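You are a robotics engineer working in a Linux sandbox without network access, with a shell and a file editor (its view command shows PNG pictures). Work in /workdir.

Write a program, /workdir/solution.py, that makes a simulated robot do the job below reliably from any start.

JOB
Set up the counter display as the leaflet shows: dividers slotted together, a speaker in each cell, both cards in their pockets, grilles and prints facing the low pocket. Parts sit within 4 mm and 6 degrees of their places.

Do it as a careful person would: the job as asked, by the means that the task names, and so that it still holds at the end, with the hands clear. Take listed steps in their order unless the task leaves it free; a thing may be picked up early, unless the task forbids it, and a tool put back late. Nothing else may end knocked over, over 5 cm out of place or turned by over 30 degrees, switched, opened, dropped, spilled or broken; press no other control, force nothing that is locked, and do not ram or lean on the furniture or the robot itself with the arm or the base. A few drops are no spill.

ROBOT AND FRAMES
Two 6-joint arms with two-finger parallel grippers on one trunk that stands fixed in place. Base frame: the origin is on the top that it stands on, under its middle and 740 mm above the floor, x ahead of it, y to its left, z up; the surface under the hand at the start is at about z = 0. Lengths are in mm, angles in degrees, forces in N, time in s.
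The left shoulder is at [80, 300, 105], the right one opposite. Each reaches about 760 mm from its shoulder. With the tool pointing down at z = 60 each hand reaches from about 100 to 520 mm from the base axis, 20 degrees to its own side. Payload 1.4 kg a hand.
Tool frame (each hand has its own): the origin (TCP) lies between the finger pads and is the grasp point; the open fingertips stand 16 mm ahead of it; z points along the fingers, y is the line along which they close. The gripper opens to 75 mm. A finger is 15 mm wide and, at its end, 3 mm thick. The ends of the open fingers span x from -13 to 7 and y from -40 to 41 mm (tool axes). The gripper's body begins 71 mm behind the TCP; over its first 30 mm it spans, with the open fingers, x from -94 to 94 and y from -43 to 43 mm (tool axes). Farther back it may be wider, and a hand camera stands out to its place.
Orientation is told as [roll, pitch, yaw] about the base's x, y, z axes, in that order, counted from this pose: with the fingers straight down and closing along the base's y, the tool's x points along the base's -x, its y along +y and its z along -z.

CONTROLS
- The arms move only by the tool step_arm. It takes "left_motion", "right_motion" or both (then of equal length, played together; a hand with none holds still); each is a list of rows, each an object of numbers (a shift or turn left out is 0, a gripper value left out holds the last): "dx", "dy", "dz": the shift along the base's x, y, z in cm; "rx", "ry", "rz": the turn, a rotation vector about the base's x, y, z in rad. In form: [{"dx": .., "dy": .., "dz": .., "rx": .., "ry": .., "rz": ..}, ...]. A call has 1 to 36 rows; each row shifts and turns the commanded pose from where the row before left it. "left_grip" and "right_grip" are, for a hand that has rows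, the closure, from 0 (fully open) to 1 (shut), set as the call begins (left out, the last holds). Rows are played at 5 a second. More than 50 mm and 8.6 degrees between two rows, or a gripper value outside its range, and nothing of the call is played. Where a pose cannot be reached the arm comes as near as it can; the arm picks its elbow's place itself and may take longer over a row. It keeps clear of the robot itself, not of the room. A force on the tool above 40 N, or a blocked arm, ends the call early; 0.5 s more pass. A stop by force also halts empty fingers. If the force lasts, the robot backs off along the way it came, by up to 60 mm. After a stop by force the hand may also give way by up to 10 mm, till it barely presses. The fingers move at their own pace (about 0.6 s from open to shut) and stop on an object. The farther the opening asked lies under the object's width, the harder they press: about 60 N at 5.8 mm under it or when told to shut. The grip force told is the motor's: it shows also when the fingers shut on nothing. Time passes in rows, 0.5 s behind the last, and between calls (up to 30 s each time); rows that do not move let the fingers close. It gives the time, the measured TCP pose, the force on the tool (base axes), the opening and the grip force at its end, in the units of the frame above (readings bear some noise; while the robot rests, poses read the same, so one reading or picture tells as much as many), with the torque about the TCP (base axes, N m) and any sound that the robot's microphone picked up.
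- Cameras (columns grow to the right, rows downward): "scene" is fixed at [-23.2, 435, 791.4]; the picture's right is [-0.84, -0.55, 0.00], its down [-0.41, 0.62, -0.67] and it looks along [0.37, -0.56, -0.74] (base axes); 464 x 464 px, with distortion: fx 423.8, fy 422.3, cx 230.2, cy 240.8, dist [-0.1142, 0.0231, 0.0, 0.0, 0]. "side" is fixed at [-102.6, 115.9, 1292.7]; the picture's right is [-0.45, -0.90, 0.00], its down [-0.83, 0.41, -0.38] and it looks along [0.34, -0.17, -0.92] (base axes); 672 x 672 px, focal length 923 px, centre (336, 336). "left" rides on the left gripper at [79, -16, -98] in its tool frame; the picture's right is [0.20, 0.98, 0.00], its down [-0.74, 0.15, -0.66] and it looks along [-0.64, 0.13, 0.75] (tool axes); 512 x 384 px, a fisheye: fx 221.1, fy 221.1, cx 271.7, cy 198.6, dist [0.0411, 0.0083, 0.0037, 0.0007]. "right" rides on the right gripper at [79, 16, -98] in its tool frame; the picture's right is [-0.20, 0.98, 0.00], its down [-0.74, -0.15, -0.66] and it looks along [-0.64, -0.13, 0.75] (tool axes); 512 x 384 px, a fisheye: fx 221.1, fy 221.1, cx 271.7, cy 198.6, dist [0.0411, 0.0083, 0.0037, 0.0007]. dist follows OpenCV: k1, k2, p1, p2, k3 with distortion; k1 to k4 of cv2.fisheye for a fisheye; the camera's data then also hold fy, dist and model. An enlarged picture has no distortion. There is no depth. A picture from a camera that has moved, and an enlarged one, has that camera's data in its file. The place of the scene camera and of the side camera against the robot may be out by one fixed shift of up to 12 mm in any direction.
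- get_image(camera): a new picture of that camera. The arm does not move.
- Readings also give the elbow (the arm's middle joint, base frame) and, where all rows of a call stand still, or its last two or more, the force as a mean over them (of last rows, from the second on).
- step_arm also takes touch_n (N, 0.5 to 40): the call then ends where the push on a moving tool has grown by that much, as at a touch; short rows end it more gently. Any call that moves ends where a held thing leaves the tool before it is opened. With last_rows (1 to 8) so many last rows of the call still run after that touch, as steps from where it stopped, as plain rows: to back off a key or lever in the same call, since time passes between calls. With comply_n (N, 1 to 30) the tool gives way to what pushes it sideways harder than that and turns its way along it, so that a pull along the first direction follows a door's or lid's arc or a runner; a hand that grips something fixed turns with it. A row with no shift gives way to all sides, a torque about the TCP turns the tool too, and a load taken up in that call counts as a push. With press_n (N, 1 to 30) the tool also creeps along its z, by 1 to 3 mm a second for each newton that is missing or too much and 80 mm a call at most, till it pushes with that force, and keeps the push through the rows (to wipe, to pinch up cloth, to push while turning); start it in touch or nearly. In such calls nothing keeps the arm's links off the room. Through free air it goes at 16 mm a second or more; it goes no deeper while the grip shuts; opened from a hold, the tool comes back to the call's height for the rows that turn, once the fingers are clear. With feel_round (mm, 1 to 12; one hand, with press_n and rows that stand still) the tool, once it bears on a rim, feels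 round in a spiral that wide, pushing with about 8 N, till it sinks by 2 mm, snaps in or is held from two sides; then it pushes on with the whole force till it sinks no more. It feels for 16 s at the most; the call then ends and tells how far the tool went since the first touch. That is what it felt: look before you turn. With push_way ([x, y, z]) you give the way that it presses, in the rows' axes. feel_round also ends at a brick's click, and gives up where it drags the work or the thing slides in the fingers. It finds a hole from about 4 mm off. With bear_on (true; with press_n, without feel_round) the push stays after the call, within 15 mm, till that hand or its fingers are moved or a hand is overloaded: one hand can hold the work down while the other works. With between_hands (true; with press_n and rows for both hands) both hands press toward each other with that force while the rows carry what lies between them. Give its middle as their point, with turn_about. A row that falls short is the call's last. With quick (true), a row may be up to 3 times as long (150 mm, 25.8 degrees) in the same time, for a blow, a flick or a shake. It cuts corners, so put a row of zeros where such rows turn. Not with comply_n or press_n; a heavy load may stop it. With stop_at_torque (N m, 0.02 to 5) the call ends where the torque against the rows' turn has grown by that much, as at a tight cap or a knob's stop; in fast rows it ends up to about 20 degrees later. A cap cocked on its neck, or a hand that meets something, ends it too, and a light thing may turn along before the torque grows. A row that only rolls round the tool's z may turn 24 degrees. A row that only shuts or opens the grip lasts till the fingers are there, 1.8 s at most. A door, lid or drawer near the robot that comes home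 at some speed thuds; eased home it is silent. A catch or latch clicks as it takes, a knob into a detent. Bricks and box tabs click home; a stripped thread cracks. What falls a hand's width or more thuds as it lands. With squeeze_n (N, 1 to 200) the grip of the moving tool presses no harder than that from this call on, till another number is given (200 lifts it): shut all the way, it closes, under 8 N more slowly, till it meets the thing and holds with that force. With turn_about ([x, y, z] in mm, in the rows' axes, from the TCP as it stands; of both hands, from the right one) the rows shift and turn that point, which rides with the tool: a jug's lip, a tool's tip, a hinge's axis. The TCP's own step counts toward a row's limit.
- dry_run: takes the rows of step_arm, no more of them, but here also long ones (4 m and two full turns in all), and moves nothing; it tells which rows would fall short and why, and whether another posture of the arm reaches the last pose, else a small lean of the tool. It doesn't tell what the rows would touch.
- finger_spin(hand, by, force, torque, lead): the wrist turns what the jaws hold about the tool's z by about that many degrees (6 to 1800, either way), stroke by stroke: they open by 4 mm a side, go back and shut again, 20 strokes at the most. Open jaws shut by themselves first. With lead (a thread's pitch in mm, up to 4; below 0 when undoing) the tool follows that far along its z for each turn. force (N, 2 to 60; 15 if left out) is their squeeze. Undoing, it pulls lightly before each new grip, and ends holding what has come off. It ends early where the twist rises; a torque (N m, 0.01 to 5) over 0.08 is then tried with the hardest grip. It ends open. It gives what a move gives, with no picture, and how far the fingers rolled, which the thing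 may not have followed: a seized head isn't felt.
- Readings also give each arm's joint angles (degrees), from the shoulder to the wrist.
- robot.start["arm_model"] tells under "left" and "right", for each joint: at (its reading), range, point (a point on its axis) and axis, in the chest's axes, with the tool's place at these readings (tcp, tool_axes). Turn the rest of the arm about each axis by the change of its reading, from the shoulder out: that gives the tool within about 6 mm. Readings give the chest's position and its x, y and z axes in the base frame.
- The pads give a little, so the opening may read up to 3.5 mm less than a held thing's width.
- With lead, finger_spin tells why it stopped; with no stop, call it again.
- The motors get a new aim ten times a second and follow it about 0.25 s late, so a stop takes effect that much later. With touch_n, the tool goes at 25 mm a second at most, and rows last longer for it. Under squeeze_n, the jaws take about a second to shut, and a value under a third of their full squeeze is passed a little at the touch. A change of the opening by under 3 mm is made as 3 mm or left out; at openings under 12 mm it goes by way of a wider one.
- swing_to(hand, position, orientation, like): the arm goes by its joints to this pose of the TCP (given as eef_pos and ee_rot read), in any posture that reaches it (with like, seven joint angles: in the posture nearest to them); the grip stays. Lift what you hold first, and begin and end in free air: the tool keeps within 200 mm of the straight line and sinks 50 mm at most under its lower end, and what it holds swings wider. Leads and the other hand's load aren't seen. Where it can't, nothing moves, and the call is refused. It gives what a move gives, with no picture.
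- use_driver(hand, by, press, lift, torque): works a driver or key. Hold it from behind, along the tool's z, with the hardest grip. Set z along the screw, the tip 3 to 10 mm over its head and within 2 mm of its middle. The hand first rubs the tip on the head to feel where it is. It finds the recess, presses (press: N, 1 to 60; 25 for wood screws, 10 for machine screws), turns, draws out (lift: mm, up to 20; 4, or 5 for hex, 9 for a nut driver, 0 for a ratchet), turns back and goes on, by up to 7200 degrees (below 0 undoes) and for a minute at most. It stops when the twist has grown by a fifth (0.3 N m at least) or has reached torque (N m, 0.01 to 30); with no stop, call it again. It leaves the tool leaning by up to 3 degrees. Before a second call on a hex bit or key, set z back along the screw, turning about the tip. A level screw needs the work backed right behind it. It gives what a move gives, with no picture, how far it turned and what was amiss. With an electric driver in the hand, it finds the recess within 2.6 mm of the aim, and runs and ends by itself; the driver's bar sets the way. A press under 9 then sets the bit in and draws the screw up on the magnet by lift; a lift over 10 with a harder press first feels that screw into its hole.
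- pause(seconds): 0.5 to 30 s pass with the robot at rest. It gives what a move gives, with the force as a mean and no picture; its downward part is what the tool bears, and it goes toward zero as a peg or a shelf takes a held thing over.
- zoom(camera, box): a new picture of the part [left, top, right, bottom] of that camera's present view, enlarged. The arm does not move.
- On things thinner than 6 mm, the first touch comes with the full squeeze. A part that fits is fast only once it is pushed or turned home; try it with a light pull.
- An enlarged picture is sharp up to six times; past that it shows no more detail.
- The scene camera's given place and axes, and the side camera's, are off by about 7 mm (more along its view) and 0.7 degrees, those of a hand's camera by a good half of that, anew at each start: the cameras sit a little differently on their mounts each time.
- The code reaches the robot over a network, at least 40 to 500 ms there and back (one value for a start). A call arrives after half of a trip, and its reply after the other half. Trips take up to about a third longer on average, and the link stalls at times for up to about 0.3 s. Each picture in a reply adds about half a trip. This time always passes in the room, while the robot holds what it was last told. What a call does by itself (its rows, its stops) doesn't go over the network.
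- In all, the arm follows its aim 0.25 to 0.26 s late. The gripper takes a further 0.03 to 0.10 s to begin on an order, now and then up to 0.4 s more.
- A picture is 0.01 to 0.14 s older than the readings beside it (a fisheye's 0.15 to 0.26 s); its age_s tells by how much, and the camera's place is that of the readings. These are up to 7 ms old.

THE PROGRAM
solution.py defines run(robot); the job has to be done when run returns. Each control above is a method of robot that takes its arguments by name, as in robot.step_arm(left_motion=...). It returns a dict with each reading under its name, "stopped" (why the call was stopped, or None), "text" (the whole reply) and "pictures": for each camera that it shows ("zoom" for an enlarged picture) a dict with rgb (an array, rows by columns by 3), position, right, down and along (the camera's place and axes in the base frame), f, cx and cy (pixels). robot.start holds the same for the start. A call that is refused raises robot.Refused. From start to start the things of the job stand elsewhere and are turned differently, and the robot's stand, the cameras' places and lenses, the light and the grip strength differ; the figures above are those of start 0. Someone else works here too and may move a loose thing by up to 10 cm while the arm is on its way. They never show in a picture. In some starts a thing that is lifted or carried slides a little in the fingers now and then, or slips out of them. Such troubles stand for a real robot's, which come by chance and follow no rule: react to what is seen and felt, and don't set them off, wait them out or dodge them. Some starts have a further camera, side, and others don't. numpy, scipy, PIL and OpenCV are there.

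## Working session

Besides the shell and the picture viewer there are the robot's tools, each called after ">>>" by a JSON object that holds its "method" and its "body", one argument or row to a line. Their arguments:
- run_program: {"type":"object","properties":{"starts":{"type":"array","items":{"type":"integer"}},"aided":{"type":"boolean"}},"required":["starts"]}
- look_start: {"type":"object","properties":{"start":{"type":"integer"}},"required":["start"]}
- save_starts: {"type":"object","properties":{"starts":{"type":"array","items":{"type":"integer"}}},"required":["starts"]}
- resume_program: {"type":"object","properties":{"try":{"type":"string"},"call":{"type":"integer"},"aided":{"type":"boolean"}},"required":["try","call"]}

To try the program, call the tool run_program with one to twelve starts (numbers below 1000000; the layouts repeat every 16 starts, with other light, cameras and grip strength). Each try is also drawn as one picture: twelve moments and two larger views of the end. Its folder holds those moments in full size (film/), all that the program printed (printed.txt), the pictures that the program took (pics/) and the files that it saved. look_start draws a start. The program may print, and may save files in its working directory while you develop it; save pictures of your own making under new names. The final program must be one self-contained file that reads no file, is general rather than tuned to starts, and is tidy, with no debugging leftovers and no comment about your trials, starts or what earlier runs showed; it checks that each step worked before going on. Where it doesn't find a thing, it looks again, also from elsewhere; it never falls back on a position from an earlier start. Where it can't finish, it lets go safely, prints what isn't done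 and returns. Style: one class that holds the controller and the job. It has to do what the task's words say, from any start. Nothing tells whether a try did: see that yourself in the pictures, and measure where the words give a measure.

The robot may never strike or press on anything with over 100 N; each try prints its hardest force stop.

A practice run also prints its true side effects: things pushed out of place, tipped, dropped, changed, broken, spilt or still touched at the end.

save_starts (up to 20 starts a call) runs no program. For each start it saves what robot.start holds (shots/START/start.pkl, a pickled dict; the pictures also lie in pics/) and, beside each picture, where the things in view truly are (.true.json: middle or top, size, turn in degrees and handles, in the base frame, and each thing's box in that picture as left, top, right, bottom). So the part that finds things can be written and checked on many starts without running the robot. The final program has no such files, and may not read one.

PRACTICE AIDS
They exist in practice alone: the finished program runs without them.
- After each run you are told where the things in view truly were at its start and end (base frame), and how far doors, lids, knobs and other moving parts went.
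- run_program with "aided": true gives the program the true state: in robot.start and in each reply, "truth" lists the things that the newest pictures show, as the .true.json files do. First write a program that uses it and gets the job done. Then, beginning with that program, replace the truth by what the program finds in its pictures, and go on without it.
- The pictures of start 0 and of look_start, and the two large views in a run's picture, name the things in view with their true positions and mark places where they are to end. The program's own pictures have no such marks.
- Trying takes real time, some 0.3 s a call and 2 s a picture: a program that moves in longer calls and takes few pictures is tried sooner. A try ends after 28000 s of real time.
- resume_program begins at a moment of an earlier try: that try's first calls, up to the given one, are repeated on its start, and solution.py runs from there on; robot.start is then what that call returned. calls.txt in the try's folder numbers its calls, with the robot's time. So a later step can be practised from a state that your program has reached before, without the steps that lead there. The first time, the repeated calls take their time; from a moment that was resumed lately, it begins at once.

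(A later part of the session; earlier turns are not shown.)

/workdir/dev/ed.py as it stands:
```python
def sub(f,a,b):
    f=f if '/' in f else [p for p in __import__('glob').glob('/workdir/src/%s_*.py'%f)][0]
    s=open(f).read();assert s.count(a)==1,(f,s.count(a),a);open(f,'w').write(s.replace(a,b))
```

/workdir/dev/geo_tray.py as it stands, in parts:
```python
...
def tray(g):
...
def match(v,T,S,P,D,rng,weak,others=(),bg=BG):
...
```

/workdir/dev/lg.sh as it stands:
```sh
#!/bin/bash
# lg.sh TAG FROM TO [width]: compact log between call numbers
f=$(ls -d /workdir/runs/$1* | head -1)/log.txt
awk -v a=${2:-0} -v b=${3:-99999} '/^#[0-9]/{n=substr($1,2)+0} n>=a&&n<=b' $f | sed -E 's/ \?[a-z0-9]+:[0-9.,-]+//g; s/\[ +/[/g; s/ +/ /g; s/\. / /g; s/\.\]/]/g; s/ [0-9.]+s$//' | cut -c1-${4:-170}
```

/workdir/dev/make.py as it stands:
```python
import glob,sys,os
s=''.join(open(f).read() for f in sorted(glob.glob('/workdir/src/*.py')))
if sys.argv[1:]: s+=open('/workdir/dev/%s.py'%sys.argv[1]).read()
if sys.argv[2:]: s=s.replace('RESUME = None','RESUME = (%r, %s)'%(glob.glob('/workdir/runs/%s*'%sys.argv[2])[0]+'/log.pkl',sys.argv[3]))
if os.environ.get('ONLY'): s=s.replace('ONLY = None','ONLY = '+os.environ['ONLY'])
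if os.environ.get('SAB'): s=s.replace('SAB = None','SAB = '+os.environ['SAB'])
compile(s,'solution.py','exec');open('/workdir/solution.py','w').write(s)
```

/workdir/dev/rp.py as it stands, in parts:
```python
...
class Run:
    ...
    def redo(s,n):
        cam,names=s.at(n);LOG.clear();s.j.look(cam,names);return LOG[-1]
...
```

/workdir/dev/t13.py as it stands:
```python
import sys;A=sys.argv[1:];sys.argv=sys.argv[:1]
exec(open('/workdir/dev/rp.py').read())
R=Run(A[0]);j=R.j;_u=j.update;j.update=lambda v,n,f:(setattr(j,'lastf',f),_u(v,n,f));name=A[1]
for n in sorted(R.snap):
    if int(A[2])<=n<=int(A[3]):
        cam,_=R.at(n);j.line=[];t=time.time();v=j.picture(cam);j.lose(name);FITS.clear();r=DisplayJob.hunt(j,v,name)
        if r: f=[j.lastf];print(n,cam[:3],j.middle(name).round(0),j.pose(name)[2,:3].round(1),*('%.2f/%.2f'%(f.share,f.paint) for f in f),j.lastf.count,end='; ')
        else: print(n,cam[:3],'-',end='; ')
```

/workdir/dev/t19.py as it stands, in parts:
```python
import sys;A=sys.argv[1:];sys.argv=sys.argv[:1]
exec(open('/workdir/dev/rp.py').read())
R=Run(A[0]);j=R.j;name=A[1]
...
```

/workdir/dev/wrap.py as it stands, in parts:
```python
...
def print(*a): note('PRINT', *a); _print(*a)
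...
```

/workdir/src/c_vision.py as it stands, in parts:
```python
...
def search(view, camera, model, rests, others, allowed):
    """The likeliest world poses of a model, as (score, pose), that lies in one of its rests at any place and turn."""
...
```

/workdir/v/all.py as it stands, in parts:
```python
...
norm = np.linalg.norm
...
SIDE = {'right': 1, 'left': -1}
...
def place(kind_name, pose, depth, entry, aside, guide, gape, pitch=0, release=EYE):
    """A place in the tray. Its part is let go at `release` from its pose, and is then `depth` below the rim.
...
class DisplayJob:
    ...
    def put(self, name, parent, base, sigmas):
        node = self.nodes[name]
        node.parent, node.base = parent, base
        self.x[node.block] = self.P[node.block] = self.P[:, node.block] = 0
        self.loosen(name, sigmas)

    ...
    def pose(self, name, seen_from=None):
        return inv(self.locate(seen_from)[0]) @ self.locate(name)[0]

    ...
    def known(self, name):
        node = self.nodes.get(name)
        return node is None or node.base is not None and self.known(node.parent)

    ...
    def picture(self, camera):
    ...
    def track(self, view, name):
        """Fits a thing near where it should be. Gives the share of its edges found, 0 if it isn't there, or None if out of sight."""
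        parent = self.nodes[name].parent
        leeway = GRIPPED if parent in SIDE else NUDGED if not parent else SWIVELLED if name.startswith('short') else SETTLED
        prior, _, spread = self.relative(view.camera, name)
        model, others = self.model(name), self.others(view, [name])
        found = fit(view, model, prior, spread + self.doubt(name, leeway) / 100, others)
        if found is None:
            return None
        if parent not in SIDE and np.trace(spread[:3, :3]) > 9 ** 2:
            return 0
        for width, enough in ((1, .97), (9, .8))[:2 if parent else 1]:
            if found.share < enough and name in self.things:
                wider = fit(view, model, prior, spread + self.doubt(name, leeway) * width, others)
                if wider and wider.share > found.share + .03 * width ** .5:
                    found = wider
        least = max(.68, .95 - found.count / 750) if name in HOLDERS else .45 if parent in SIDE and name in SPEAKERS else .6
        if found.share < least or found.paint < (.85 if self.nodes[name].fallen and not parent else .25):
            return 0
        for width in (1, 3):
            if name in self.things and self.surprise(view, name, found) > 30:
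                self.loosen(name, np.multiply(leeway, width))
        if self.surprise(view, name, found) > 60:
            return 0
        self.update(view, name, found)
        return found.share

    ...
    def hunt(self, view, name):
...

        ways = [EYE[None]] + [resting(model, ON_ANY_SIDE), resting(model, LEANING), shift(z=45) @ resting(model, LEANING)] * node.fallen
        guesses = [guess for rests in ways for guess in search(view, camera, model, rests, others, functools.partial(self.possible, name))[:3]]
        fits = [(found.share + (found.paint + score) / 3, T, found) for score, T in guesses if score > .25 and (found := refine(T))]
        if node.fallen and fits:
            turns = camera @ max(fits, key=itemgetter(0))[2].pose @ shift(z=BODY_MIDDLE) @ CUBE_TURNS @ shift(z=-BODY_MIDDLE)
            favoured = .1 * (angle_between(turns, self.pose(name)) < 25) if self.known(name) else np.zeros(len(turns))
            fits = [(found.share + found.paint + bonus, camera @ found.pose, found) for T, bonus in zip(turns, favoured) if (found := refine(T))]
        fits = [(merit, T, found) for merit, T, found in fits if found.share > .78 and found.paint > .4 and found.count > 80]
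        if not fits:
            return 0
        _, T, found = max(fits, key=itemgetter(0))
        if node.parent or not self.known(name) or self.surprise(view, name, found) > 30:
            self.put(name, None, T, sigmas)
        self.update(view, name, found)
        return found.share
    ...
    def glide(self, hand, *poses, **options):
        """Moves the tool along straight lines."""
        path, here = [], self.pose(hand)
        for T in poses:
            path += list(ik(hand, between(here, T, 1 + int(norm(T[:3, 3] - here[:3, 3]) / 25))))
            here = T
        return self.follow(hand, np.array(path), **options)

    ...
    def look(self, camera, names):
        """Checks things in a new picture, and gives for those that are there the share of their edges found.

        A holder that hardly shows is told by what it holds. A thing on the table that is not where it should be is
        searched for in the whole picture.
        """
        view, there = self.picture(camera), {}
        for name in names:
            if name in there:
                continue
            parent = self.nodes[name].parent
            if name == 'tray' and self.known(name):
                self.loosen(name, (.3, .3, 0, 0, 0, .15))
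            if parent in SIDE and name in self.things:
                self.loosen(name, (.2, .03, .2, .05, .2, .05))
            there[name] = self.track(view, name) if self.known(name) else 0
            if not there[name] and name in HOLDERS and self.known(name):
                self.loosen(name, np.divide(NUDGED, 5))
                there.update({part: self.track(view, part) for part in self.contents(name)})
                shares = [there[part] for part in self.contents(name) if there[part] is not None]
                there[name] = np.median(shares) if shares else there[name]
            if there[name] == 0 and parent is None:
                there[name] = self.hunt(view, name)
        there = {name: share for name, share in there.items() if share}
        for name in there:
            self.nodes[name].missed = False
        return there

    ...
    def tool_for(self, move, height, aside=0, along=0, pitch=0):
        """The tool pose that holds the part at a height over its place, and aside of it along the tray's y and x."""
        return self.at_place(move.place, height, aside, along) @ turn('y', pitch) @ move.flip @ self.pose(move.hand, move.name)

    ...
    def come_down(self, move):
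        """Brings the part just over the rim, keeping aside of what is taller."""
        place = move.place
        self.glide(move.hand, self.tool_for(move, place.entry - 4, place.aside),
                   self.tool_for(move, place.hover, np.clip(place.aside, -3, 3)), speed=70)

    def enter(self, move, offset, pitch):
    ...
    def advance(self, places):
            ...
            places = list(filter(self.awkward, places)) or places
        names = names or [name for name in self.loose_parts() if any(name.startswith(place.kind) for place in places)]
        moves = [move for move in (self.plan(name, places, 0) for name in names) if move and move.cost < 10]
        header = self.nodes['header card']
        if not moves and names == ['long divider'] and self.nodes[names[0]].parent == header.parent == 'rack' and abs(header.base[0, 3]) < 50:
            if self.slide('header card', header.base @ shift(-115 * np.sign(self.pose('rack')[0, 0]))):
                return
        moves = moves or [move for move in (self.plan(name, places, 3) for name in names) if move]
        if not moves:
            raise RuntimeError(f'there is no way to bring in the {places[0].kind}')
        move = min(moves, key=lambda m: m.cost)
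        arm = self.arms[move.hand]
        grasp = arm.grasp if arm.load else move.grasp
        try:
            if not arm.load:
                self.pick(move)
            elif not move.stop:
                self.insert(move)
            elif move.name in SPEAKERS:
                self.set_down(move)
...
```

```bash
cd /workdir; export OMP_NUM_THREADS=1; cat dev/t15.py; bash dev/lg.sh 031_start116 160 185 200 | head -50
```

```text
import sys;B=sys.argv[1:];sys.argv=sys.argv[:1]
exec(open('/workdir/dev/ds1.py').read().split("if __name__")[0])
for d in sorted(d for a in B for d in glob.glob('/workdir/runs/%s*'%a)):
    R=Run(d.split('/')[-1]);j=R.j;first=min(R.stages);TS=true_speakers(int(d.split('start')[-1]));restore(j,R.stages[first]);o=[]
    for nm in SPEAKERS:
        if not j.known(nm): o.append('--');continue
        P=j.pose(nm);e=min(((P[:2,3]-T[:2,3],angle_between(P,T)) for k,T in TS.items() if k[:3]==nm[:3]),key=lambda e:norm(e[0]));o.append('%d,%d/%d'%(*e[0],e[1]))
    print(d[-11:],first,*o,j.x[j.arms['right'].zero].round(1))
#160 RECOVER
#161 r grip 0 -> 0.0 33.7
#162 r grip 70.0 -> 70.0 0.1
#163 r to [203 -94 235] miss [0.1 0.9 0.3] 0.3 F [-0 -2 -3] 
#164 look right tra:94.7,94.7/448 lon:77.8,84.8/138(17) !sho1:50.4,57.4,56.4/122 sho2:92.9,96.9/133 red1:88.9,91.9/198(22) red2:96.9,96.9/98 yel1:97.9/136 yel2:89.9,91.9/185 !blu1:22.-5/187 blu2:94.7,
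#165 r to [294 -216 235] miss [-1.1 -0.5 -0.3] 0.4 F [1 -0 -0] 
#166 look right tra:89.6,89.6/338(28) rac:90.9,89.9/434 hea:99.9/245 pri:98.9/203 lon:88.8,91.8/58(17) !sho1:41.2,49.2,31.3/92 sho2:97.9/117 red1:88.9,89.9/184 red2:100.9/100 yel1:99.9/175 yel2:97.9,9
#167 r to [303 -366 238] miss [1 -0.9 3.5] 0.5 F [-0 1 -0] 
#168 look right tra:100.9/103(19) rac:94.9,94.9/363(12) hea:99.7/398 pri:100.8/181 red1:87.9,88.9/195 !blu1:0.-15/37 +blu1:60.-13,60.-12,49.-12,40.-13,32.-13,74.-13,70.-13,61.-13,61.-13,73.-13,75.-13,
#169 r to [401 -36 148] miss [0.1 3.1 2.1] 1.0 F [-3 -5 -2] 
 watch right ['blue speaker 1']
#170 look right !blu1:19.3,18.3/226
 watch left None
#171 look left
#171 STAGE
plan yellow speaker 1 ('4.6', 'right', 241, 'direct')
plan yellow speaker 2 None
plan blue speaker 1 None
plan blue speaker 2 ('2.8', 'left', 228, 'direct')
#172 r to [269 -376 239] miss [1.8 -0.8 -0.8] 0.6 F [2 0 3] 
#173 l to [449 243 113] miss [0.8 0.9 0.2] 0.3 F [-6 2 -2] 
#174 look left yel2:88.9,87.9/167 blu2:94.9,94.9/199
#175 l to [456 231 78] miss [-0.5 0.7 -0.5] 0.2 F [0 1 2] 
#176 look left blu2:90.9,90.9/182
#177 l to [461 225 55] miss [-0.2 1.3 -0.7] 0.3 F [-0 1 2] 
#178 l grip 0 -> 65.5 52.1
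#179 l to [460 226 125] miss [-1.3 2.5 -5 ] 1.1 F [-6 0 -5] 
#180 look left blu2:94.9,95.9/205
#180 STAGE
plan blue speaker 2 ('1.8', 'left', 256, 'direct')
#181 l to [203 -197 144] miss [8.4 2.1 -1.7] 2.1 F [0 4 -1] 
#182 look left !tra:28.6,29.5/233 lon:55.7,44.8,67.9/109(71) !sho1:36.8,37.8,38.9/108 !sho2:27.6,33.6,50.8/86 !red2:31.-4,31.-4,28.-4/118 blu2:37.1,37.5,72.9/161(821)
#183 r to [239 -390 119] miss [-0.8 -0.2 -1.1] 0.4 F [1 0 1] 
 watch right ['blue speaker 2', 'tray']
#184 look right !tra:49.3,49.3/525 !lon:7.1,8.1,9.2/107 !red2:9.-7,9.-7,8.-3/96 blu2:71.9,63.9,64.9/170(18)
#185 look left !tra:26.6,52.7/286 lon:63.9,65.9,70.9/229 !sho1:42.9,50.9,58.9/90 !sho2:16.6,25.7,38.6/96 !red2:24.-6,25.-6,19.-6/84 blu2:76.9,77.9,77.9/148
PRINT Trouble: the tray is not seen where it should be.
#185 RECOVER
```

```bash
cd /workdir; export OMP_NUM_THREADS=1; (python3 dev/t13.py 031_start116 'blue speaker 1' 161 175; echo; python3 dev/t13.py 031_start113 'blue speaker 1' 153 158;  echo; python3 dev/t13.py 031_start119 'yellow speaker 1' 261 320; echo ) | sed -E 's/\[ +/[/g; s/ +/ /g; s/\. / /g; s/\.\]/]/g' & 
(for t in 029_start1/ 029_start12 029_start14 029_start4 026_start1/ 026_start12 026_start14 026_start4; do t=${t%/}; f=runs/$t/log.txt; grep -B8 SABOTAGE $f | grep '^plan' | tail -0; echo $t $(awk '/^plan/{p=$0} /grip 0 ->/{g=1} /look/{l=$0} /SABOTAGE/{print l}' $f | cut -c1-40); done); wait
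```

```text
029_start1 #22 look right yel2:88.9,89.9/93 0.1s #41 look right red1:91.9,91.9/126 0.1s
029_start12 #22 look right red1:97.8/108 0.1s #42 look right yel2:92.9,92.9/122 0.1s
029_start14 #22 look right yel1:93.9,93.9/122 0.1s #42 look right red1:89.9,88.9/171 0.1s
029_start4 #22 look right red2:92.9,92.9/119 0.1s #41 look right red1:87.9,87.9/163 0.1s
026_start1 #22 look right yel2:95.7,95.7/92 0.1s #35 look right red1:95.6,95.6/125 0.1s
026_start12 #23 look right red1:95.6,95.6/110 0.1s #58 look right yel2:93.7,93.7/124 0.1s
026_start14 #22 look right yel1:93.6,94.6/123 0.1s #35 look right red2:87.7,88.7/174 0.1s
026_start4 #22 look right red2:94.6,94.6/121 0.1s #35 look right red1:82.7,81.7/163 0.1s
164 rig [198 -201 55] [0.4 0.7 -0.6] 0.98/0.50 84; 166 rig -; 168 rig -; 170 rig -; 171 lef -; 174 lef -; 
156 rig [330 34 35] [0 -0 1] 0.98/0.99 175; 158 rig -; 
264 rig [247 -125 51] [-0 -0.3 0.9] 0.82/1.00 100; 266 rig -; 268 lef -; 271 lef -; 273 lef -; 281 rig [247 -125 52] [-0.1 -0.3 0.9] 0.81/0.99 91; 283 rig -; 285 lef -; 288 lef -; 290 lef -; 294 lef -; 296 lef -; 303 rig -; 305 rig -; 309 rig -; 311 rig [243 -130 52] [-0 -0.4 0.9] 0.93/0.99 128; 314 rig -; 317 rig -; 319 rig [547 -266 46] [0 -1 0.1] 0.89/0.48 89; 
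```

```bash
cd /workdir; export OMP_NUM_THREADS=1; F='s/\[ +/[/g; s/ +/ /g; s/\. / /g; s/\.\]/]/g; s/[0-9]+ (rig|lef|sce|sid) -; //g'
t(){ echo "$1 $2: $(python3 dev/t13.py $1 "$2" $3 $4 | sed -E "$F")"; }
(t 029_start12 'red speaker 1' 24 36; t 029_start12 'yellow speaker 2' 44 58; t 029_start14 'yellow speaker 1' 24 36; t 029_start14 'red speaker 1' 44 58; t 026_start12 'red speaker 1' 25 45;  t 026_start12 'yellow speaker 2' 60 75) &
(t 029_start4 'red speaker 2' 24 36; t 029_start4 'red speaker 1' 43 58; t 026_start14 'yellow speaker 1' 24 33; t 026_start14 'red speaker 2' 37 55;  t 026_start4 'red speaker 2' 24 33; t 026_start4 'red speaker 1' 37 55 ); wait
```

```text
029_start12 red speaker 1: 28 rig [370 -221 31] [-0 -0 1] 0.98/0.95 203; 30 rig [368 -224 31] [0 -0 1] 0.96/0.92 199; 32 rig [370 -222 33] [0 -0 1] 0.93/0.93 209; 36 rig [428 -122 78] [0.2 -0.7 -0.7] 0.87/0.57 93; 
029_start4 red speaker 2: 28 rig [188 81 32] [-1 -0 -0] 1.00/0.98 196; 32 lef [254 33 31] [-1 0 -0] 1.00/0.96 140; 
029_start12 yellow speaker 2: 48 rig [390 -34 39] [-0.5 -0.9 -0 ] 0.99/0.96 84; 50 rig [383 -33 41] [-0.5 -0.9 -0 ] 0.99/1.00 213; 52 lef [383 -37 34] [-0.5 -0.9 -0 ] 0.99/0.79 230; 
029_start4 red speaker 1: 47 rig [474 -189 23] [-0 1 0] 0.92/0.97 168; 49 rig [469 -194 25] [-0 1 -0] 0.93/0.99 196; 58 rig [470 -193 26] [-0 1 -0] 0.97/0.97 151; 
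026_start14 yellow speaker 1: 27 rig [109 -3 27] [-0 -1 0] 0.90/0.97 123; 
029_start14 yellow speaker 1: 29 rig [119 -5 26] [-0 -1 0] 0.90/0.98 125; 31 rig [118 -5 31] [-0 -1 0] 0.92/1.00 246; 
029_start14 red speaker 1: 49 rig [473 -225 33] [-0 -0 1] 0.85/0.96 159; 56 lef [479 -243 10] [0.5 -0.9 -0 ] 0.84/0.79 92; 
026_start14 red speaker 2: 40 rig [478 -211 30] [-0 -0 1] 0.90/0.96 200; 51 lef [481 -212 35] [0 0.1 -1 ] 0.80/0.69 141; 54 lef [483 -213 26] [-0 0 -1] 0.88/0.92 122; 
026_start4 red speaker 2: 27 rig [115 72 27] [-0 1 -0] 0.96/0.97 185; 31 rig [581 -187 36] [0.5 0.1 0.9] 0.93/0.52 88; 
026_start12 red speaker 1: 28 rig [353 -215 31] [-0 -0 1] 1.00/0.94 209; 30 rig [351 -218 31] [-0 -0 1] 0.92/0.92 197; 32 rig [352 -216 32] [0 -0 1] 0.93/0.92 209; 36 rig [351 -217 106] [0 -0 1] 0.90/0.96 222; 38 rig [233 -117 110] [-0 0 -1] 0.99/0.66 149; 41 rig [236 -118 71] [0 0 1] 0.94/0.94 222; 43 rig [236 -117 71] [0 0 1] 0.94/0.93 221; 45 rig [238 -118 58] [0 0 1] 0.94/0.94 221; 
026_start4 red speaker 1: 40 rig [465 -189 23] [-0 1 -0] 0.94/0.98 167; 42 rig [460 -192 27] [-0 1 -0] 0.96/0.97 170; 44 rig [463 -193 27] [-0 1 -0] 0.96/0.98 130; 48 rig [461 -189 26] [0 1 -0] 0.95/0.93 132; 
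026_start12 yellow speaker 2: 63 rig [388 -31 42] [-0.7 -0.7 -0 ] 0.99/0.98 122; 65 rig [385 -33 38] [-0.7 -0.7 -0 ] 0.91/1.00 122; 69 lef [394 -39 45] [-0.7 -0.7 0.1] 0.92/0.97 95; 71 lef [380 -31 35] [-0.7 -0.7 -0 ] 0.98/0.94 91; 
```

```bash
cd /workdir; python3 - <<'E'
import re,glob,numpy as np
out=[]
for f in sorted(glob.glob('runs/030*/log.txt')+glob.glob('runs/028*/log.txt')):
    L=open(f).read().split('\n')
    st=None
    for i,l in enumerate(L):
        if l.startswith('plan') and 'direct' in l and re.search(r"', (\d+), 'direct",l): pass
        m=re.match(r'#(\d+) [lr] to \[(.*?)\] miss \[(.*?)\] (\S+) F \[(.*?)\] ?(contact)?',l)
        if m and not m[6]:
            v=np.array(m[3].split(),float)
            # moves within 4 lines before a feet line
            if any('feet x' in x for x in L[i+1:i+5]): out.append((np.linalg.norm(v),v[2],f[5:18],m[1],m[3],m[5]))
out.sort(reverse=True);print(len(out),np.percentile([o[0] for o in out],[50,90,99]))
for o in out[:10]: print(o[2:])
print(sorted([round(o[1],1) for o in out])[-12:])
E
bash dev/lg.sh 031_start116 186 215 150 | grep -v '^plan' | head -60
```

```text
538 [1.44568323 3.43102212 5.97082496]
('028_start5/lo', '223', '-0.8  1.4 -8. ', ' 1. -8.  1.')
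('030_start104/', '152', ' 0.3  2.4 -7.1', ' 5. -6.  0.')
('028_start25/l', '116', '3.5 3.7 5.4', '-0.  1.  8.')
('028_start5/lo', '179', '-0.   2.  -7.1', ' 2. -7. -1.')
('030_start106/', '245', ' 0.5  1.9 -6.8', ' 3. -6. -0.')
('030_start110/', '258', ' 0.8  2.  -5.6', ' 2. -5. -0.')
('028_start25/l', '122', '1.9 3.6 4.3', '-1. -4.  9.')
('028_start5/lo', '238', ' 0.  -0.4  5.9', '-1.  3. -2.')
('028_start25/l', '119', '1.9 3.9 3.9', '-1. -3.  9.')
('028_start25/l', '102', '1.4 1.6 5.2', '-3. -6.  2.')
[np.float64(4.4), np.float64(4.5), np.float64(4.5), np.float64(4.7), np.float64(4.7), np.float64(4.8), np.float64(4.9), np.float64(5.2), np.float64(5.4), np.float64(5.4), np.float64(5.5), np.float64(5.9)]
#186 l grip 0 -> 65.1 49.3
#187 l to [201 -193 146] miss [0.5 2.9 -3.2] 0.8 F [1 7 -4] 
#188 l to [259 370 246] miss [-7.5 -4.7 3.3] 0.7 F [1 -1 2] 
#189 r to [203 -95 233] miss [-0.2 1 -0.8] 0.2 F [-3 -3 -4] 
#190 look right !tra:43.6,44.6/466 lon:82.9,82.9/124(14) sho1:26.9,38.9,64.9/129(44) !sho2:10.5,29.5,53.5/117 !red2:4.-8,6.-7,7.-6/92 red1:76.9,76.9/1
#191 r to [403 -210 222] miss [-0.2 -1.3 -1.2] 0.4 F [-3 0 -2] 
 watch right ['blue speaker 1']
#192 look right !blu1:40.6,19.6/196
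#192 STAGE
#193 r to [267 -375 240] miss [-0.5 0 -0.5] 0.5 F [1 -1 4] 
#194 l to [205 -206 161] miss [3.6 -2 5 ] 0.5 F [0 4 -1] 
#195 look left !tra:27.5,29.5/243 lon:62.9,71.9,49.8/216(59) sho1:40.8,41.8,73.8/117(127) !sho2:16.6,16.6,17.7/86 !red2:21.-5,20.-5,16.-15/98 blu2:86.
#196 l to [201 -212 155] miss [-0.3 -6.6 48.4] 7.0 F [-0 -4 12] 
#197 l to [202 -214 155] miss [0.6 -8.9 49.2] 5.4 F [0 -2 12] 
#198 l to [204 -219 153] miss [1.5 -11.2 47.5] 4.2 F [-0 0 12] 
#199 look left !tra:31.6,27.6/309 lon:68.9,71.8,66.9/197(17) sho1:31.9,73.9,71.9/141(56) !sho2:9.5,13.5/55 !red2:17.-6,21.-7,28.-4/66 blu2:56.8,84.9/1
 feet x 4.6 y 10.5 10.4 z 76.1..82.3
#200 l to [202 -212 153] miss [1.5 -11.1 47.1] 2.9 F [-0 1 14] 
#201 l to [203 -216 152] miss [1.9 -11.6 47.1] 2.4 F [-0 2 12] 
#202 look left !tra:50.6,47.6/305 lon:76.9,77.9,81.9/193 sho1:30.8,65.9,66.9/125(89) !sho2:23.5,10.5,7.6/26 !red2:23.-4,30.-4,27.-4/64 blu2:50.9,84.9/
 feet x 2.3 y 7.6 7.7 z 82.2..85.1
#203 l to [200 -213 154] miss [1 -10.1 50.1] 2.1 F [1 2 12] 
#204 l to [201 -216 153] miss [0.8 -10.7 49.6] 1.6 F [-1 1 13] 
#205 look left !tra:52.7,53.6/302 lon:76.9,75.9,74.9/169 sho1:25.8,64.9,67.9/114(40) !sho2:16.7/37 !red2:26.-2,22.-0,27.-2/47 blu2:78.9,81.9/159(55)
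 feet x 2.9 y 7.4 7.2 z 83.4..86.2
#206 l to [204 -224 152] miss [3.7 -16.3 61.8] 4.5 F [-1 3 13] contact
 feet x 4.9 y 22.8 23.8 z 79.6..84.9
#208 l to [199 -206 152] miss [4.5 -20.8 61.3] 5.9 F [-1 -2 11] contact
#209 look left !tra:51.7,52.7/272 lon:78.9,81.9,81.9/143(14) sho1:30.8,64.8,66.8/111(36) !sho2:36.8/25 !red2:29.-3,21.-1,32.-2/70 blu2:61.8,89.9/177(2
 feet x -1.7 y -3.0 -2.1 z 85.0..89.3
#210 r to [218 -378 177] miss [-0.5 0.9 0.7] 0.1 F [1 -1 3] 
 watch right ['blue speaker 2', 'tray']
#211 look right tra:70.5,70.5/475(15) !lon:14.2,15.2,17.3/81 !sho1:0.6,0.6,56.6/51 !sho2:0.2,0.2,9.2/25 !red2:0.-0,0.-2,6.-1/44 blu2:69.8,69.8,70.8/18
#212 look left !tra:52.7,53.7/279 lon:79.9,82.9,84.9/138 sho1:67.9,65.9,67.9/115(13) !sho2:21.6/43 !red2:24.-1,26.-1,44.3/76 blu2:93.9,89.9/133
#212 STAGE
#213 r to [268 -378 239] miss [2 -1.5 0.3] 0.3 F [-0 1 -2] 
#214 l to [170 14 115] miss [-5.7 23.2 -23.4] 12.1 F [1 -2 0] 
#215 look left !tra:54.9,55.8/119 !lon:51.9,55.9,46.9/53 sho1:61.9,29.9,34.8/59 sho2:65.8,69.8,51.6/60 !red2:16.2,12.3,39.5/62 blu2:93.9,93.9/106
```

```bash
cd /workdir; export OMP_NUM_THREADS=1; python3 - <<'E'
exec(open('dev/ed.py').read())
sub('e','''if found.share > .78 and found.paint > .4 and found.count > 80]''','''
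                if found.share > .78 and found.paint > (.75 if node.fallen else .4) and found.count > 80]''')
sub('e','''fits = [(merit, T, found) for merit, T, found in fits \n''','''fits = [(merit, T, found) for merit, T, found in fits\n''')
sub('h','''                there[name] = np.median(shares) if shares else there[name]
''','''                if shares:
                    there[name] = np.median(shares) * (np.median(shares) > .75)
''')
sub('h','''        self.glide(move.hand, self.tool_for(move, place.entry - 4, place.aside),
                   self.tool_for(move, place.hover, np.clip(place.aside, -3, 3)), speed=70)
''','''        way = self.tool_for(move, place.entry - 4, place.aside), self.tool_for(move, place.hover, np.clip(place.aside, -3, 3))
        if self.glide(move.hand, *way, speed=70)[2] > 12:
            raise RuntimeError(f'the {move.name} met something over the tray')
''')
sub('h','''        if not moves:
            raise RuntimeError(f'there is no way''','''        if not moves:
            for name in names:
                self.nodes[name].missed = True
            raise RuntimeError(f'there is no way''')
E
python3 dev/make.py wrap; cat > dev/t20.py <<'E'
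import sys;A=sys.argv[1:];sys.argv=sys.argv[:1]
exec(open('/workdir/dev/rp.py').read())
R=Run(A[0])
for n in map(int,A[1:]): print(re.sub(r'(:[0-9.,-]{14})[0-9.,-]+',r'\1..',R.redo(n))[:260], R.j.pose('tray')[:3,3].round(0))
E
python3 dev/t20.py 031_start116 164 182 184 185 190 195; python3 dev/t20.py 031_start119 217 219 220 224 264
```

```text
#164 look right tra:94.7,94.7/448 lon:77.8,84.8/138(17) !sho1:50.4,57.4,56.4/122 sho2:92.9,96.9/133 red1:88.9,91.9/198(22) red2:96.9,96.9/98 yel1:97.9/136 yel2:89.9,91.9/185 !blu1:22.-5/187 +blu1:54.-14,14.-11,.. blu2:94.7,93.7/90 6.7s [ 254. -151.    1.]
#182 look left !tra:28.6,29.5/233 lon:55.7,44.8,67.9/109(71) !sho1:36.8,37.8,38.9/108 !sho2:27.6,33.6,50.8/86 !red2:31.-4,31.-4,28../118 ?tra:68.8,69.8,68.8.. blu2:37.1,37.5,72.9/161(821) 2.8s [ 253. -151.    1.]
#184 look right !tra:49.3,49.3/525 !lon:7.1,8.1,9.2/107 !red2:9.-7,9.-7,8.-3/96 ?tra:19.6,60.5,68.4.. blu2:71.9,63.9,64.9/170(18) 2.7s [ 253. -151.    1.]
#185 look left !tra:26.6,52.7/286 lon:63.9,65.9,70.9/229 !sho1:42.9,50.9,58.9/90 !sho2:16.6,25.7,38.6/96 !red2:24.-6,25.-6,19../84 ?tra:61.7,69.7,69.7 blu2:76.9,77.9,77.9/148 2.6s [ 252. -151.    1.]
#190 look right !tra:43.6,44.6/466 lon:82.9,82.9/124(14) sho1:26.9,38.9,64.9/129(44) !sho2:10.5,29.5,53.5/117 !red2:4.-8,6.-7,7.-6/92 +tra:80.7,81.7,81.7 red1:78.9,79.9/179(29) yel1:96.9,99.9/142(24) yel2:91.9,93.9/185 !blu1:39.5,60.3/72 ?blu1:64.-13,64.-13,.. [ 211. -181.    0.]
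#195 look left !tra:27.5,29.5/243 lon:62.9,71.9,49.8/216(59) sho1:40.8,41.8,73.8/117(127) !sho2:16.6,16.6,17.7/86 !red2:21.-5,20.-5,16../98 ?tra:60.8,62.8,62.8 blu2:86.9,87.9/147 2.5s [ 257. -156.    1.]
#217 look left !tra:4.3,5.7/246 !red1:15.-14,16.-14,../89 !yel2:0.-21,0.-21,0.../31 red2:80.9,83.9/134 2.0s [234. -73.   1.]
#219 look right !tra:13.4,24.5/207 lon:10.4,19.4,70.4/130(211) !sho1:27.7,29.6,33.6/75 !sho2:39.8,35.8,47.9/62 !red1:9.-0,17.-0,14.../100 !yel2:0.-8,9.-9,12.-../86 !blu1:0.-13,1.-13,0.../77 +tra:88.6,22.2 red2:92.9,82.9/80(37) 2.9s [ 255. -101.    0.]
#220 look left !tra:68.7,68.7/151 red1:82.7,90.7/74(17) blu1:83.5,86.5/66 red2:85.9,84.9/118(16) 0.7s [ 258. -102.    0.]
#224 look left tra:91.9,92.9/230 red1:86.9,87.9/106 red2:83.9,84.9/134 yel2:89.9,94.9/36 0.6s [ 257. -103.    0.]
#264 look right tra:81.6,81.6/437 !lon:34.7,46.7,54.7/128 !sho1:9.5,25.6,33.5/77 !sho2:54.8,44.9,56.8/24 red1:96.9,95.9/111 red2:95.9,95.9/147(21) !yel1:16.-25/152 ?yel1:66.8,61.9,62.9.. !yel2:48.3,48.3,48.3/172 blu1:74.8,75.8,76.8/154 blu2:99.9/198 8.2s [ 257. -104.    1.]
```

```bash
cd /workdir; export OMP_NUM_THREADS=1; python3 - <<'E'
exec(open('dev/ed.py').read())
sub('h','''            parent = self.nodes[name].parent
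            if name == 'tray' and self.known(name):''','''            node = self.nodes[name]
            if name == 'tray' and self.known(name):''')
sub('h','''            if parent in SIDE and name in self.things:''','''            if node.parent in SIDE and name in self.things:''')
sub('h','''            if there[name] == 0 and parent is None:''','''            if there[name] == 0 and (not node.parent or node.parent == 'tray' and node.fallen and node.missed):''')
sub('h','''A thing on the table that is not where it should be is
        searched for in the whole picture.''','''A thing on the table that is not where it should be is
        searched for in the whole picture, and so is a speaker that fell over the tray.''')
E
SAB=-1 ONLY='[0,1,2,3]' python3 dev/make.py wrap
```

```text
(no output)
```

>>> {"method": "run_program", "body": {
  "starts": [116,119,126,129]
}}

```text
start 116: the program ran to its end; ended at 602 s after 349 calls; force stops 0; side effects: none; picture: runs/032_start116/film.png
truly, at the start (base frame, mm): blue display tray middle [255.0, -149.0, 21.0], turned -155.0 degrees; long divider middle [365.0, -356.0, 21.0], turned -180.0 degrees; short divider middle [436.0, -292.0, 21.0], turned -180.0 degrees; short divider middle [294.0, -292.0, 21.0], turned -180.0 degrees; small red speaker middle [465.0, -217.0, 34.0], turned -99.0 degrees; small red speaker middle [191.0, 90.0, 34.0], turned -76.0 degrees; small yellow speaker middle [456.0, 11.0, 34.0], turned 112.0 degrees; small yellow speaker middle [440.0, 117.0, 34.0], turned -5.0 degrees; small blue speaker middle [431.0, -91.0, 34.0], turned -92.0 degrees; small blue speaker middle [472.0, 211.0, 34.0], turned -145.0 degrees; header card middle [365.0, -388.0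, 74.0], turned -180.0 degrees; price card middle [300.0, -324.0, 24.0], turned -180.0 degrees; circuit board middle [375.0, -495.0, 22.0], turned -93.0 degrees; leaflet middle [629.0, -130.0, 133.0], turned -90.0 degrees; black baffle middle [405.0, -665.0, 9.0], turned -90.0 degrees; long grey shell middle [290.0, -700.0, 28.0], turned -90.0 degrees
truly, at the end (base frame, mm): blue display tray middle [258.0, -155.0, 21.0], turned -156.0 degrees; long divider middle [258.0, -156.0, 19.0], turned -156.0 degrees; short divider middle [225.0, -170.0, 19.0], turned 114.0 degrees; short divider middle [290.0, -141.0, 19.0], turned -65.0 degrees; small red speaker middle [309.0, -99.0, 38.0], turned -156.0 degrees; small red speaker middle [337.0, -154.0, 38.0], turned -156.0 degrees; small yellow speaker middle [270.0, -184.0, 38.0], turned -156.0 degrees; small yellow speaker middle [245.0, -127.0, 38.0], turned -156.0 degrees; small blue speaker middle [204.0, -212.0, 38.0], turned -157.0 degrees; small blue speaker middle [180.0, -157.0, 38.0], turned -156.0 degrees; header card middle [252.0, -388.0, 74.0], turned 180.0 degrees; price card middle [300.0, -324.0, 24.0], turned -180.0 degrees; red wireless module middle [305.0, -468.0, 5.0], turned -90.0 degrees; battery pack middle [245.0, -500.0, 8.0], turned -86.0 degrees; white battery clip middle [305.0, -535.0, 7.0], turned -90.0 degrees; circuit board middle [375.0, -495.0, 22.0], turned -93.0 degrees
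Trouble: SABOTAGE.
Trouble: the tray has moved.
Trouble: SABOTAGE.
The display is set up.

start 119: the program ran to its end; ended at 673 s after 348 calls; force stops 0; side effects: none; picture: runs/032_start119/film.png
truly, at the start (base frame, mm): blue display tray middle [250.0, -104.0, 21.0], turned -28.0 degrees; long divider middle [365.0, -356.0, 21.0], turned -180.0 degrees; short divider middle [436.0, -292.0, 21.0], turned -180.0 degrees; short divider middle [294.0, -292.0, 21.0], turned -180.0 degrees; small red speaker middle [439.0, -206.0, 34.0], turned -66.0 degrees; small red speaker middle [384.0, 205.0, 34.0], turned -103.0 degrees; small yellow speaker middle [454.0, -4.0, 34.0], turned -73.0 degrees; small yellow speaker middle [394.0, 94.0, 34.0], turned -112.0 degrees; small blue speaker middle [476.0, -106.0, 34.0], turned -51.0 degrees; small blue speaker middle [514.0, 182.0, 34.0], turned -99.0 degrees; header card middle [365.0, -388.0, 74.0], turned -180.0 degrees; price card middle [300.0, -324.0, 24.0], turned -180.0 degrees; circuit board middle [375.0, -495.0, 22.0], turned -93.0 degrees; leaflet middle [629.0, -130.0, 133.0], turned -90.0 degrees; black baffle middle [405.0, -665.0, 9.0], turned -90.0 degrees; long grey shell middle [290.0, -700.0, 28.0], turned -90.0 degrees
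truly, at the end (base frame, mm): blue display tray middle [255.0, -96.0, 21.0], turned -28.0 degrees; long divider middle [255.0, -96.0, 19.0], turned 152.0 degrees; short divider middle [287.0, -113.0, 19.0], turned -118.0 degrees; short divider middle [223.0, -80.0, 19.0], turned -115.0 degrees; small red speaker middle [205.0, -35.0, 38.0], turned -28.0 degrees; small red speaker middle [178.0, -90.0, 38.0], turned -28.0 degrees; small yellow speaker middle [269.0, -70.0, 38.0], turned -28.0 degrees; small yellow speaker middle [242.0, -124.0, 38.0], turned -27.0 degrees; small blue speaker middle [333.0, -103.0, 38.0], turned -28.0 degrees; small blue speaker middle [303.0, -157.0, 38.0], turned -28.0 degrees; header card middle [255.0, -388.0, 74.0], turned 180.0 degrees; price card middle [300.0, -324.0, 24.0], turned -180.0 degrees; red wireless module middle [305.0, -468.0, 5.0], turned -90.0 degrees; battery pack middle [245.0, -500.0, 8.0], turned -86.0 degrees; white battery clip middle [305.0, -535.0, 7.0], turned -90.0 degrees; circuit board middle [375.0, -495.0, 22.0], turned -93.0 degrees
Trouble: the right arm was stopped: stopped in row 6 (right hand): the held thing left the tool; the commanded pose is now the measured one.
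Trouble: SABOTAGE.
Trouble: the left arm cannot reach its aim.
Trouble: the tray has moved.
Trouble: SABOTAGE.
The display is set up.

start 126: the program ran to its end; ended at 552 s after 326 calls; force stops 0; side effects: none; picture: runs/032_start126/film.png
truly, at the start (base frame, mm): blue display tray middle [269.0, -123.0, 21.0], turned -93.0 degrees; long divider middle [365.0, -356.0, 21.0], turned -180.0 degrees; short divider middle [436.0, -292.0, 21.0], turned -180.0 degrees; short divider middle [294.0, -292.0, 21.0], turned -180.0 degrees; small red speaker middle [431.0, -205.0, 34.0], turned -75.0 degrees; small red speaker middle [378.0, 158.0, 34.0], turned 177.0 degrees; small yellow speaker middle [380.0, 44.0, 34.0], turned 172.0 degrees; small yellow speaker middle [133.0, -77.0, 34.0], turned 36.0 degrees; small blue speaker middle [470.0, -98.0, 34.0], turned -159.0 degrees; small blue speaker middle [524.0, 234.0, 34.0], turned -7.0 degrees; header card middle [365.0, -388.0, 74.0], turned -180.0 degrees; price card middle [300.0, -324.0, 24.0], turned -180.0 degrees; red wireless module middle [305.0, -468.0, 5.0], turned -90.0 degrees; circuit board middle [375.0, -495.0, 22.0], turned -93.0 degrees; battery pack middle [245.0, -500.0, 8.0], turned -86.0 degrees; white battery clip middle [305.0, -535.0, 7.0], turned -90.0 degrees
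truly, at the end (base frame, mm): blue display tray middle [273.0, -125.0, 21.0], turned -92.0 degrees; long divider middle [273.0, -125.0, 19.0], turned -92.0 degrees; short divider middle [272.0, -160.0, 19.0], turned 177.0 degrees; short divider middle [275.0, -89.0, 19.0], turned 179.0 degrees; small red speaker middle [306.0, -54.0, 38.0], turned -92.0 degrees; small red speaker middle [246.0, -53.0, 38.0], turned -93.0 degrees; small yellow speaker middle [243.0, -124.0, 38.0], turned -92.0 degrees; small yellow speaker middle [303.0, -125.0, 38.0], turned -91.0 degrees; small blue speaker middle [302.0, -199.0, 38.0], turned -92.0 degrees; small blue speaker middle [240.0, -194.0, 38.0], turned -92.0 degrees; header card middle [251.0, -388.0, 74.0], turned -180.0 degrees; price card middle [300.0, -324.0, 24.0], turned -180.0 degrees; red wireless module middle [305.0, -468.0, 5.0], turned -90.0 degrees; battery pack middle [245.0, -500.0, 8.0], turned -86.0 degrees; white battery clip middle [305.0, -535.0, 7.0], turned -90.0 degrees; circuit board middle [375.0, -495.0, 22.0], turned -93.0 degrees
Trouble: SABOTAGE.
Trouble: the tray has moved.
Trouble: SABOTAGE.
The display is set up.

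start 129: the program ran to its end; ended at 1214 s after 424 calls; force stops 0; side effects: none; picture: runs/032_start129/film.png
truly, at the start (base frame, mm): blue display tray middle [247.0, -152.0, 21.0], turned 168.0 degrees; long divider middle [365.0, -356.0, 21.0], turned -180.0 degrees; short divider middle [436.0, -292.0, 21.0], turned -180.0 degrees; short divider middle [294.0, -292.0, 21.0], turned -180.0 degrees; small red speaker middle [446.0, -208.0, 34.0], turned -95.0 degrees; small red speaker middle [191.0, 97.0, 34.0], turned 48.0 degrees; small yellow speaker middle [452.0, 4.0, 34.0], turned 25.0 degrees; small yellow speaker middle [237.0, -3.0, 34.0], turned -59.0 degrees; small blue speaker middle [329.0, 33.0, 34.0], turned -101.0 degrees; small blue speaker middle [344.0, 171.0, 34.0], turned -167.0 degrees; header card middle [365.0, -388.0, 74.0], turned -180.0 degrees; price card middle [300.0, -324.0, 24.0], turned -180.0 degrees; circuit board middle [375.0, -495.0, 22.0], turned -93.0 degrees; battery pack middle [245.0, -500.0, 8.0], turned -86.0 degrees; white battery clip middle [305.0, -535.0, 7.0], turned -90.0 degrees; leaflet middle [630.0, -130.0, 133.0], turned -90.0 degrees
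truly, at the end (base frame, mm): blue display tray middle [244.0, -157.0, 21.0], turned 167.0 degrees; long divider middle [243.0, -157.0, 19.0], turned 167.0 degrees; short divider middle [208.0, -148.0, 19.0], turned -103.0 degrees; short divider middle [278.0, -165.0, 19.0], turned -102.0 degrees; small red speaker middle [437.0, -82.0, 32.0], turned 105.0 degrees; small red speaker middle [308.0, -201.0, 38.0], turned 167.0 degrees; small yellow speaker middle [251.0, -126.0, 38.0], turned 167.0 degrees; small yellow speaker middle [235.0, -186.0, 38.0], turned 167.0 degrees; small blue speaker middle [167.0, -171.0, 38.0], turned 167.0 degrees; small blue speaker middle [181.0, -111.0, 38.0], turned 167.0 degrees; header card middle [252.0, -388.0, 74.0], turned 180.0 degrees; price card middle [300.0, -324.0, 24.0], turned -180.0 degrees; red wireless module middle [305.0, -468.0, 5.0], turned -90.0 degrees; battery pack middle [245.0, -500.0, 8.0], turned -86.0 degrees; white battery clip middle [305.0, -535.0, 7.0], turned -90.0 degrees; circuit board middle [375.0, -495.0, 22.0], turned -93.0 degrees
Trouble: SABOTAGE.
Trouble: the right arm was stopped: stopped in row 7 (right hand): the held thing left the tool; the commanded pose is now the measured one.
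Trouble: the blue speaker 1 has moved.
Trouble: the tray has moved.
Trouble: SABOTAGE.
Trouble: there is no way to bring in the red speaker.
Trouble: the red speaker 1 has moved.
Trouble: the red speaker 1 has moved.
Trouble: the red speaker 1 has moved.
Trouble: the red speaker 1 has moved.
Trouble: the red speaker 1 has moved.
Trouble: the red speaker 1 has moved.
Trouble: the red speaker 1 has moved.
Trouble: the red speaker 1 has moved.
Trouble: the red speaker 1 has moved.
Trouble: the red speaker 1 has moved.
Not in place: red speaker.
```

```bash
cd /workdir; grep -n "Trouble" runs/032_start129/log.txt | head -8; f=runs/032_start129/log.txt; awk '/no way/{p=1} p' $f | sed -E 's/(:[0-9.,-]{24})[0-9.,-]+/\1../g; s/\[ +/[/g; s/ +/ /g; s/\. / /g; s/\.\]/]/g' | cut -c1-190 | head -64
```

```text
212:PRINT Trouble: SABOTAGE.
263:PRINT Trouble: the right arm was stopped: stopped in row 7 (right hand): the held thing left the tool; the commanded pose is now the measured one.
287:PRINT Trouble: the blue speaker 1 has moved.
369:PRINT Trouble: the tray has moved.
428:PRINT Trouble: SABOTAGE.
497:PRINT Trouble: there is no way to bring in the red speaker.
515:PRINT Trouble: the red speaker 1 has moved.
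532:PRINT Trouble: the red speaker 1 has moved.
PRINT Trouble: there is no way to bring in the red speaker.
#335 RECOVER
#336 r to [202 -96 237] miss [-0.9 -1.2 2.3] 0.2 F [-1 -1 -3] 
#337 look right tra:93.9,94.9/250 lon:91.9,90.9/23 !red1:11.-26,18.-25/149 +red1:39.-7,33.-10,37.-5,37.-5. red2:90.9,97.9/94 yel1:96.7,97.7/71 yel2:82.9,94.9/56(50) blu1:89.9,82.9/45 blu2:88
#338 r to [385 -102 118] miss [0.6 0.2 -1 ] 0.3 F [-0 -1 2] 
 watch right ['red speaker 1']
#339 look right !red1:96.7,98.7/228 ?red1:30.3,37.3,41.7,54.6,32.-. 9.0s
#340 l to [363 49 113] miss [1.4 -1.4 3.6] 0.6 F [-1 -0 -0] 
 watch left ['red speaker 1']
#341 look left !red1:95.6,95.6/154 ?red1:33.2,30.-1,48.-2,48.-2,5. 9.4s
#341 STAGE
plan red speaker 1 None 0.3s
plan red speaker 1 ('13.6', 'right', 2, 'stop') 1.9s
#342 l to [265 375 240] miss [-1.6 -0.1 -0.1] 0.2 F [3 -0 0] 
#343 r to [450 -124 114] miss [-0 0.1 2.9] 0.4 F [-2 1 1] 
#344 look right !red1:50.2,100.8/90 +red1:30.-1,34.2,21.-6,68.7,68. 7.7s
#345 r to [438 -108 69] miss [-1.2 0.2 -3.1] 0.2 F [-4 -0 0] 
#346 look right !red1:100.7/93 +red1:27.-1,62.3,75.2,75.2,15.. 8.2s
PRINT Trouble: the red speaker 1 has moved.
#346 RECOVER
#347 r to [445 -136 113] miss [1.2 -0.1 2.5] 0.2 F [-7 1 -0] 
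#348 r to [378 -87 114] miss [-2.3 1.6 -2 ] 0.4 F [4 3 2] 
 watch right ['red speaker 1']
#349 look right !red1:50.1,41.3/178 ?red1:36.3,46.5,32.6,33.-0,27.. 8.0s
#350 l to [373 84 296] miss [1.1 -0.7 -5 ] 0.7 F [-0 2 -0] 
 watch left ['red speaker 1']
#351 look left !red1:51.-1,52.-1/230 +red1:21.0,34.4,30.5,34.-5,38.. 8.7s
#351 STAGE
plan red speaker 1 None 0.3s
plan red speaker 1 ('14.0', 'right', 2, 'stop') 4.1s
#352 l to [266 374 243] miss [-0.6 -1.2 3.2] 0.5 F [0 0 -2] 
#353 r to [448 -126 112] miss [0.7 -1.9 1.3] 0.4 F [-2 0 1] 
#354 look right !red1:100.8/115 +red1:44.-2,26.-7,26.3,42.6,42. 7.7s
#355 r to [439 -107 71] miss [0.7 0.8 -0.5] 0.1 F [1 -1 2] 
#356 look right !red1:100.7/87 +red1:34.5,74.2,74.2,73.2,25.-. 7.4s
PRINT Trouble: the red speaker 1 has moved.
#356 RECOVER
#357 r to [446 -134 112] miss [0.8 0.5 1 ] 0.4 F [-8 1 -1] 
#358 r to [384 -96 122] miss [-1.1 0.2 -1.5] 0.4 F [3 3 1] 
 watch right ['red speaker 1']
#359 look right !red1:41.-9,49.-10/201 ?red1:49.-6,87.6,76.1,51.-12,5. 7.1s
#360 l to [367 87 240] miss [0.3 0.2 -3.7] 0.6 F [1 -0 1] 
 watch left ['red speaker 1']
#361 look left !red1:65.-1,64.-1/223 +red1:65.6,62.6,62.6,39.-1,58.. 9.2s
#361 STAGE
plan red speaker 1 None 0.3s
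plan red speaker 1 ('8.0', 'right', 12, 'stop') 1.5s
#362 l to [267 376 244] miss [-0.2 0.1 3.8] 0.5 F [1 -1 -0] 
#363 r to [446 -131 112] miss [0.4 -0.2 1.6] 0.4 F [-10 0 -2] 
#364 look right !red1:69.6,69.6/105 +red1:60.4,53.4,53.4,44.3,58.4. 7.9s
PRINT Trouble: the red speaker 1 has moved.
#364 RECOVER
#365 r to [373 -145 116] miss [0.6 1.1 0 ] 0.2 F [5 1 2] 
 watch right ['red speaker 1']
#366 look right !red1:99.0/97 +red1:30.3,37.3,67.2,71.2,52.2. 8.0s
#367 l to [368 37 124] miss [0.4 1.2 -0.8] 0.5 F [-1 1 2] 
 watch left ['red speaker 1']
#368 look left !red1:62.5,72.8/200 ?red1:60.7,63.6,56.5,50.5,54.5. 10.0s
#368 STAGE
plan red speaker 1 None 0.3s
plan red speaker 1 ('12.7', 'right', 38, 'stop') 22.8s
#369 l to [267 376 241] miss [0.1 1.1 1.2] 0.4 F [1 -0 -2] 
#370 r to [440 -106 114] miss [1.6 -0.1 -0.5] 0.2 F [-7 -2 -2] 
#371 look right !red1:79.7,79.7/91 +red1:45.8,53.9,48.9,61.1,72.1. 7.4s
```

```bash
cd /workdir; export OMP_NUM_THREADS=1; rm -f v/a.png; python3 dev/rp.py 032_start129 3 420 339p 341p 344 346 349p 361 | cut -c1-100
```

```text
#344 look right !red1:50.2,100.8/90 +red1:30.-1,34.2,21.-6,68.7,68.7,68.7,97.7,29.3,97.7,39.6,53.1,4
#346 look right !red1:100.7/93 +red1:27.-1,62.3,75.2,75.2,15.-2,44.1,61.-2,71.-2,46.-0,42.0,51.5,79.
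#361 look left !red1:65.-1,64.-1/223 +red1:65.6,62.6,62.6,39.-1,58.7,44.7,61.7,49.7,61.7,73.7,74.8,7
```

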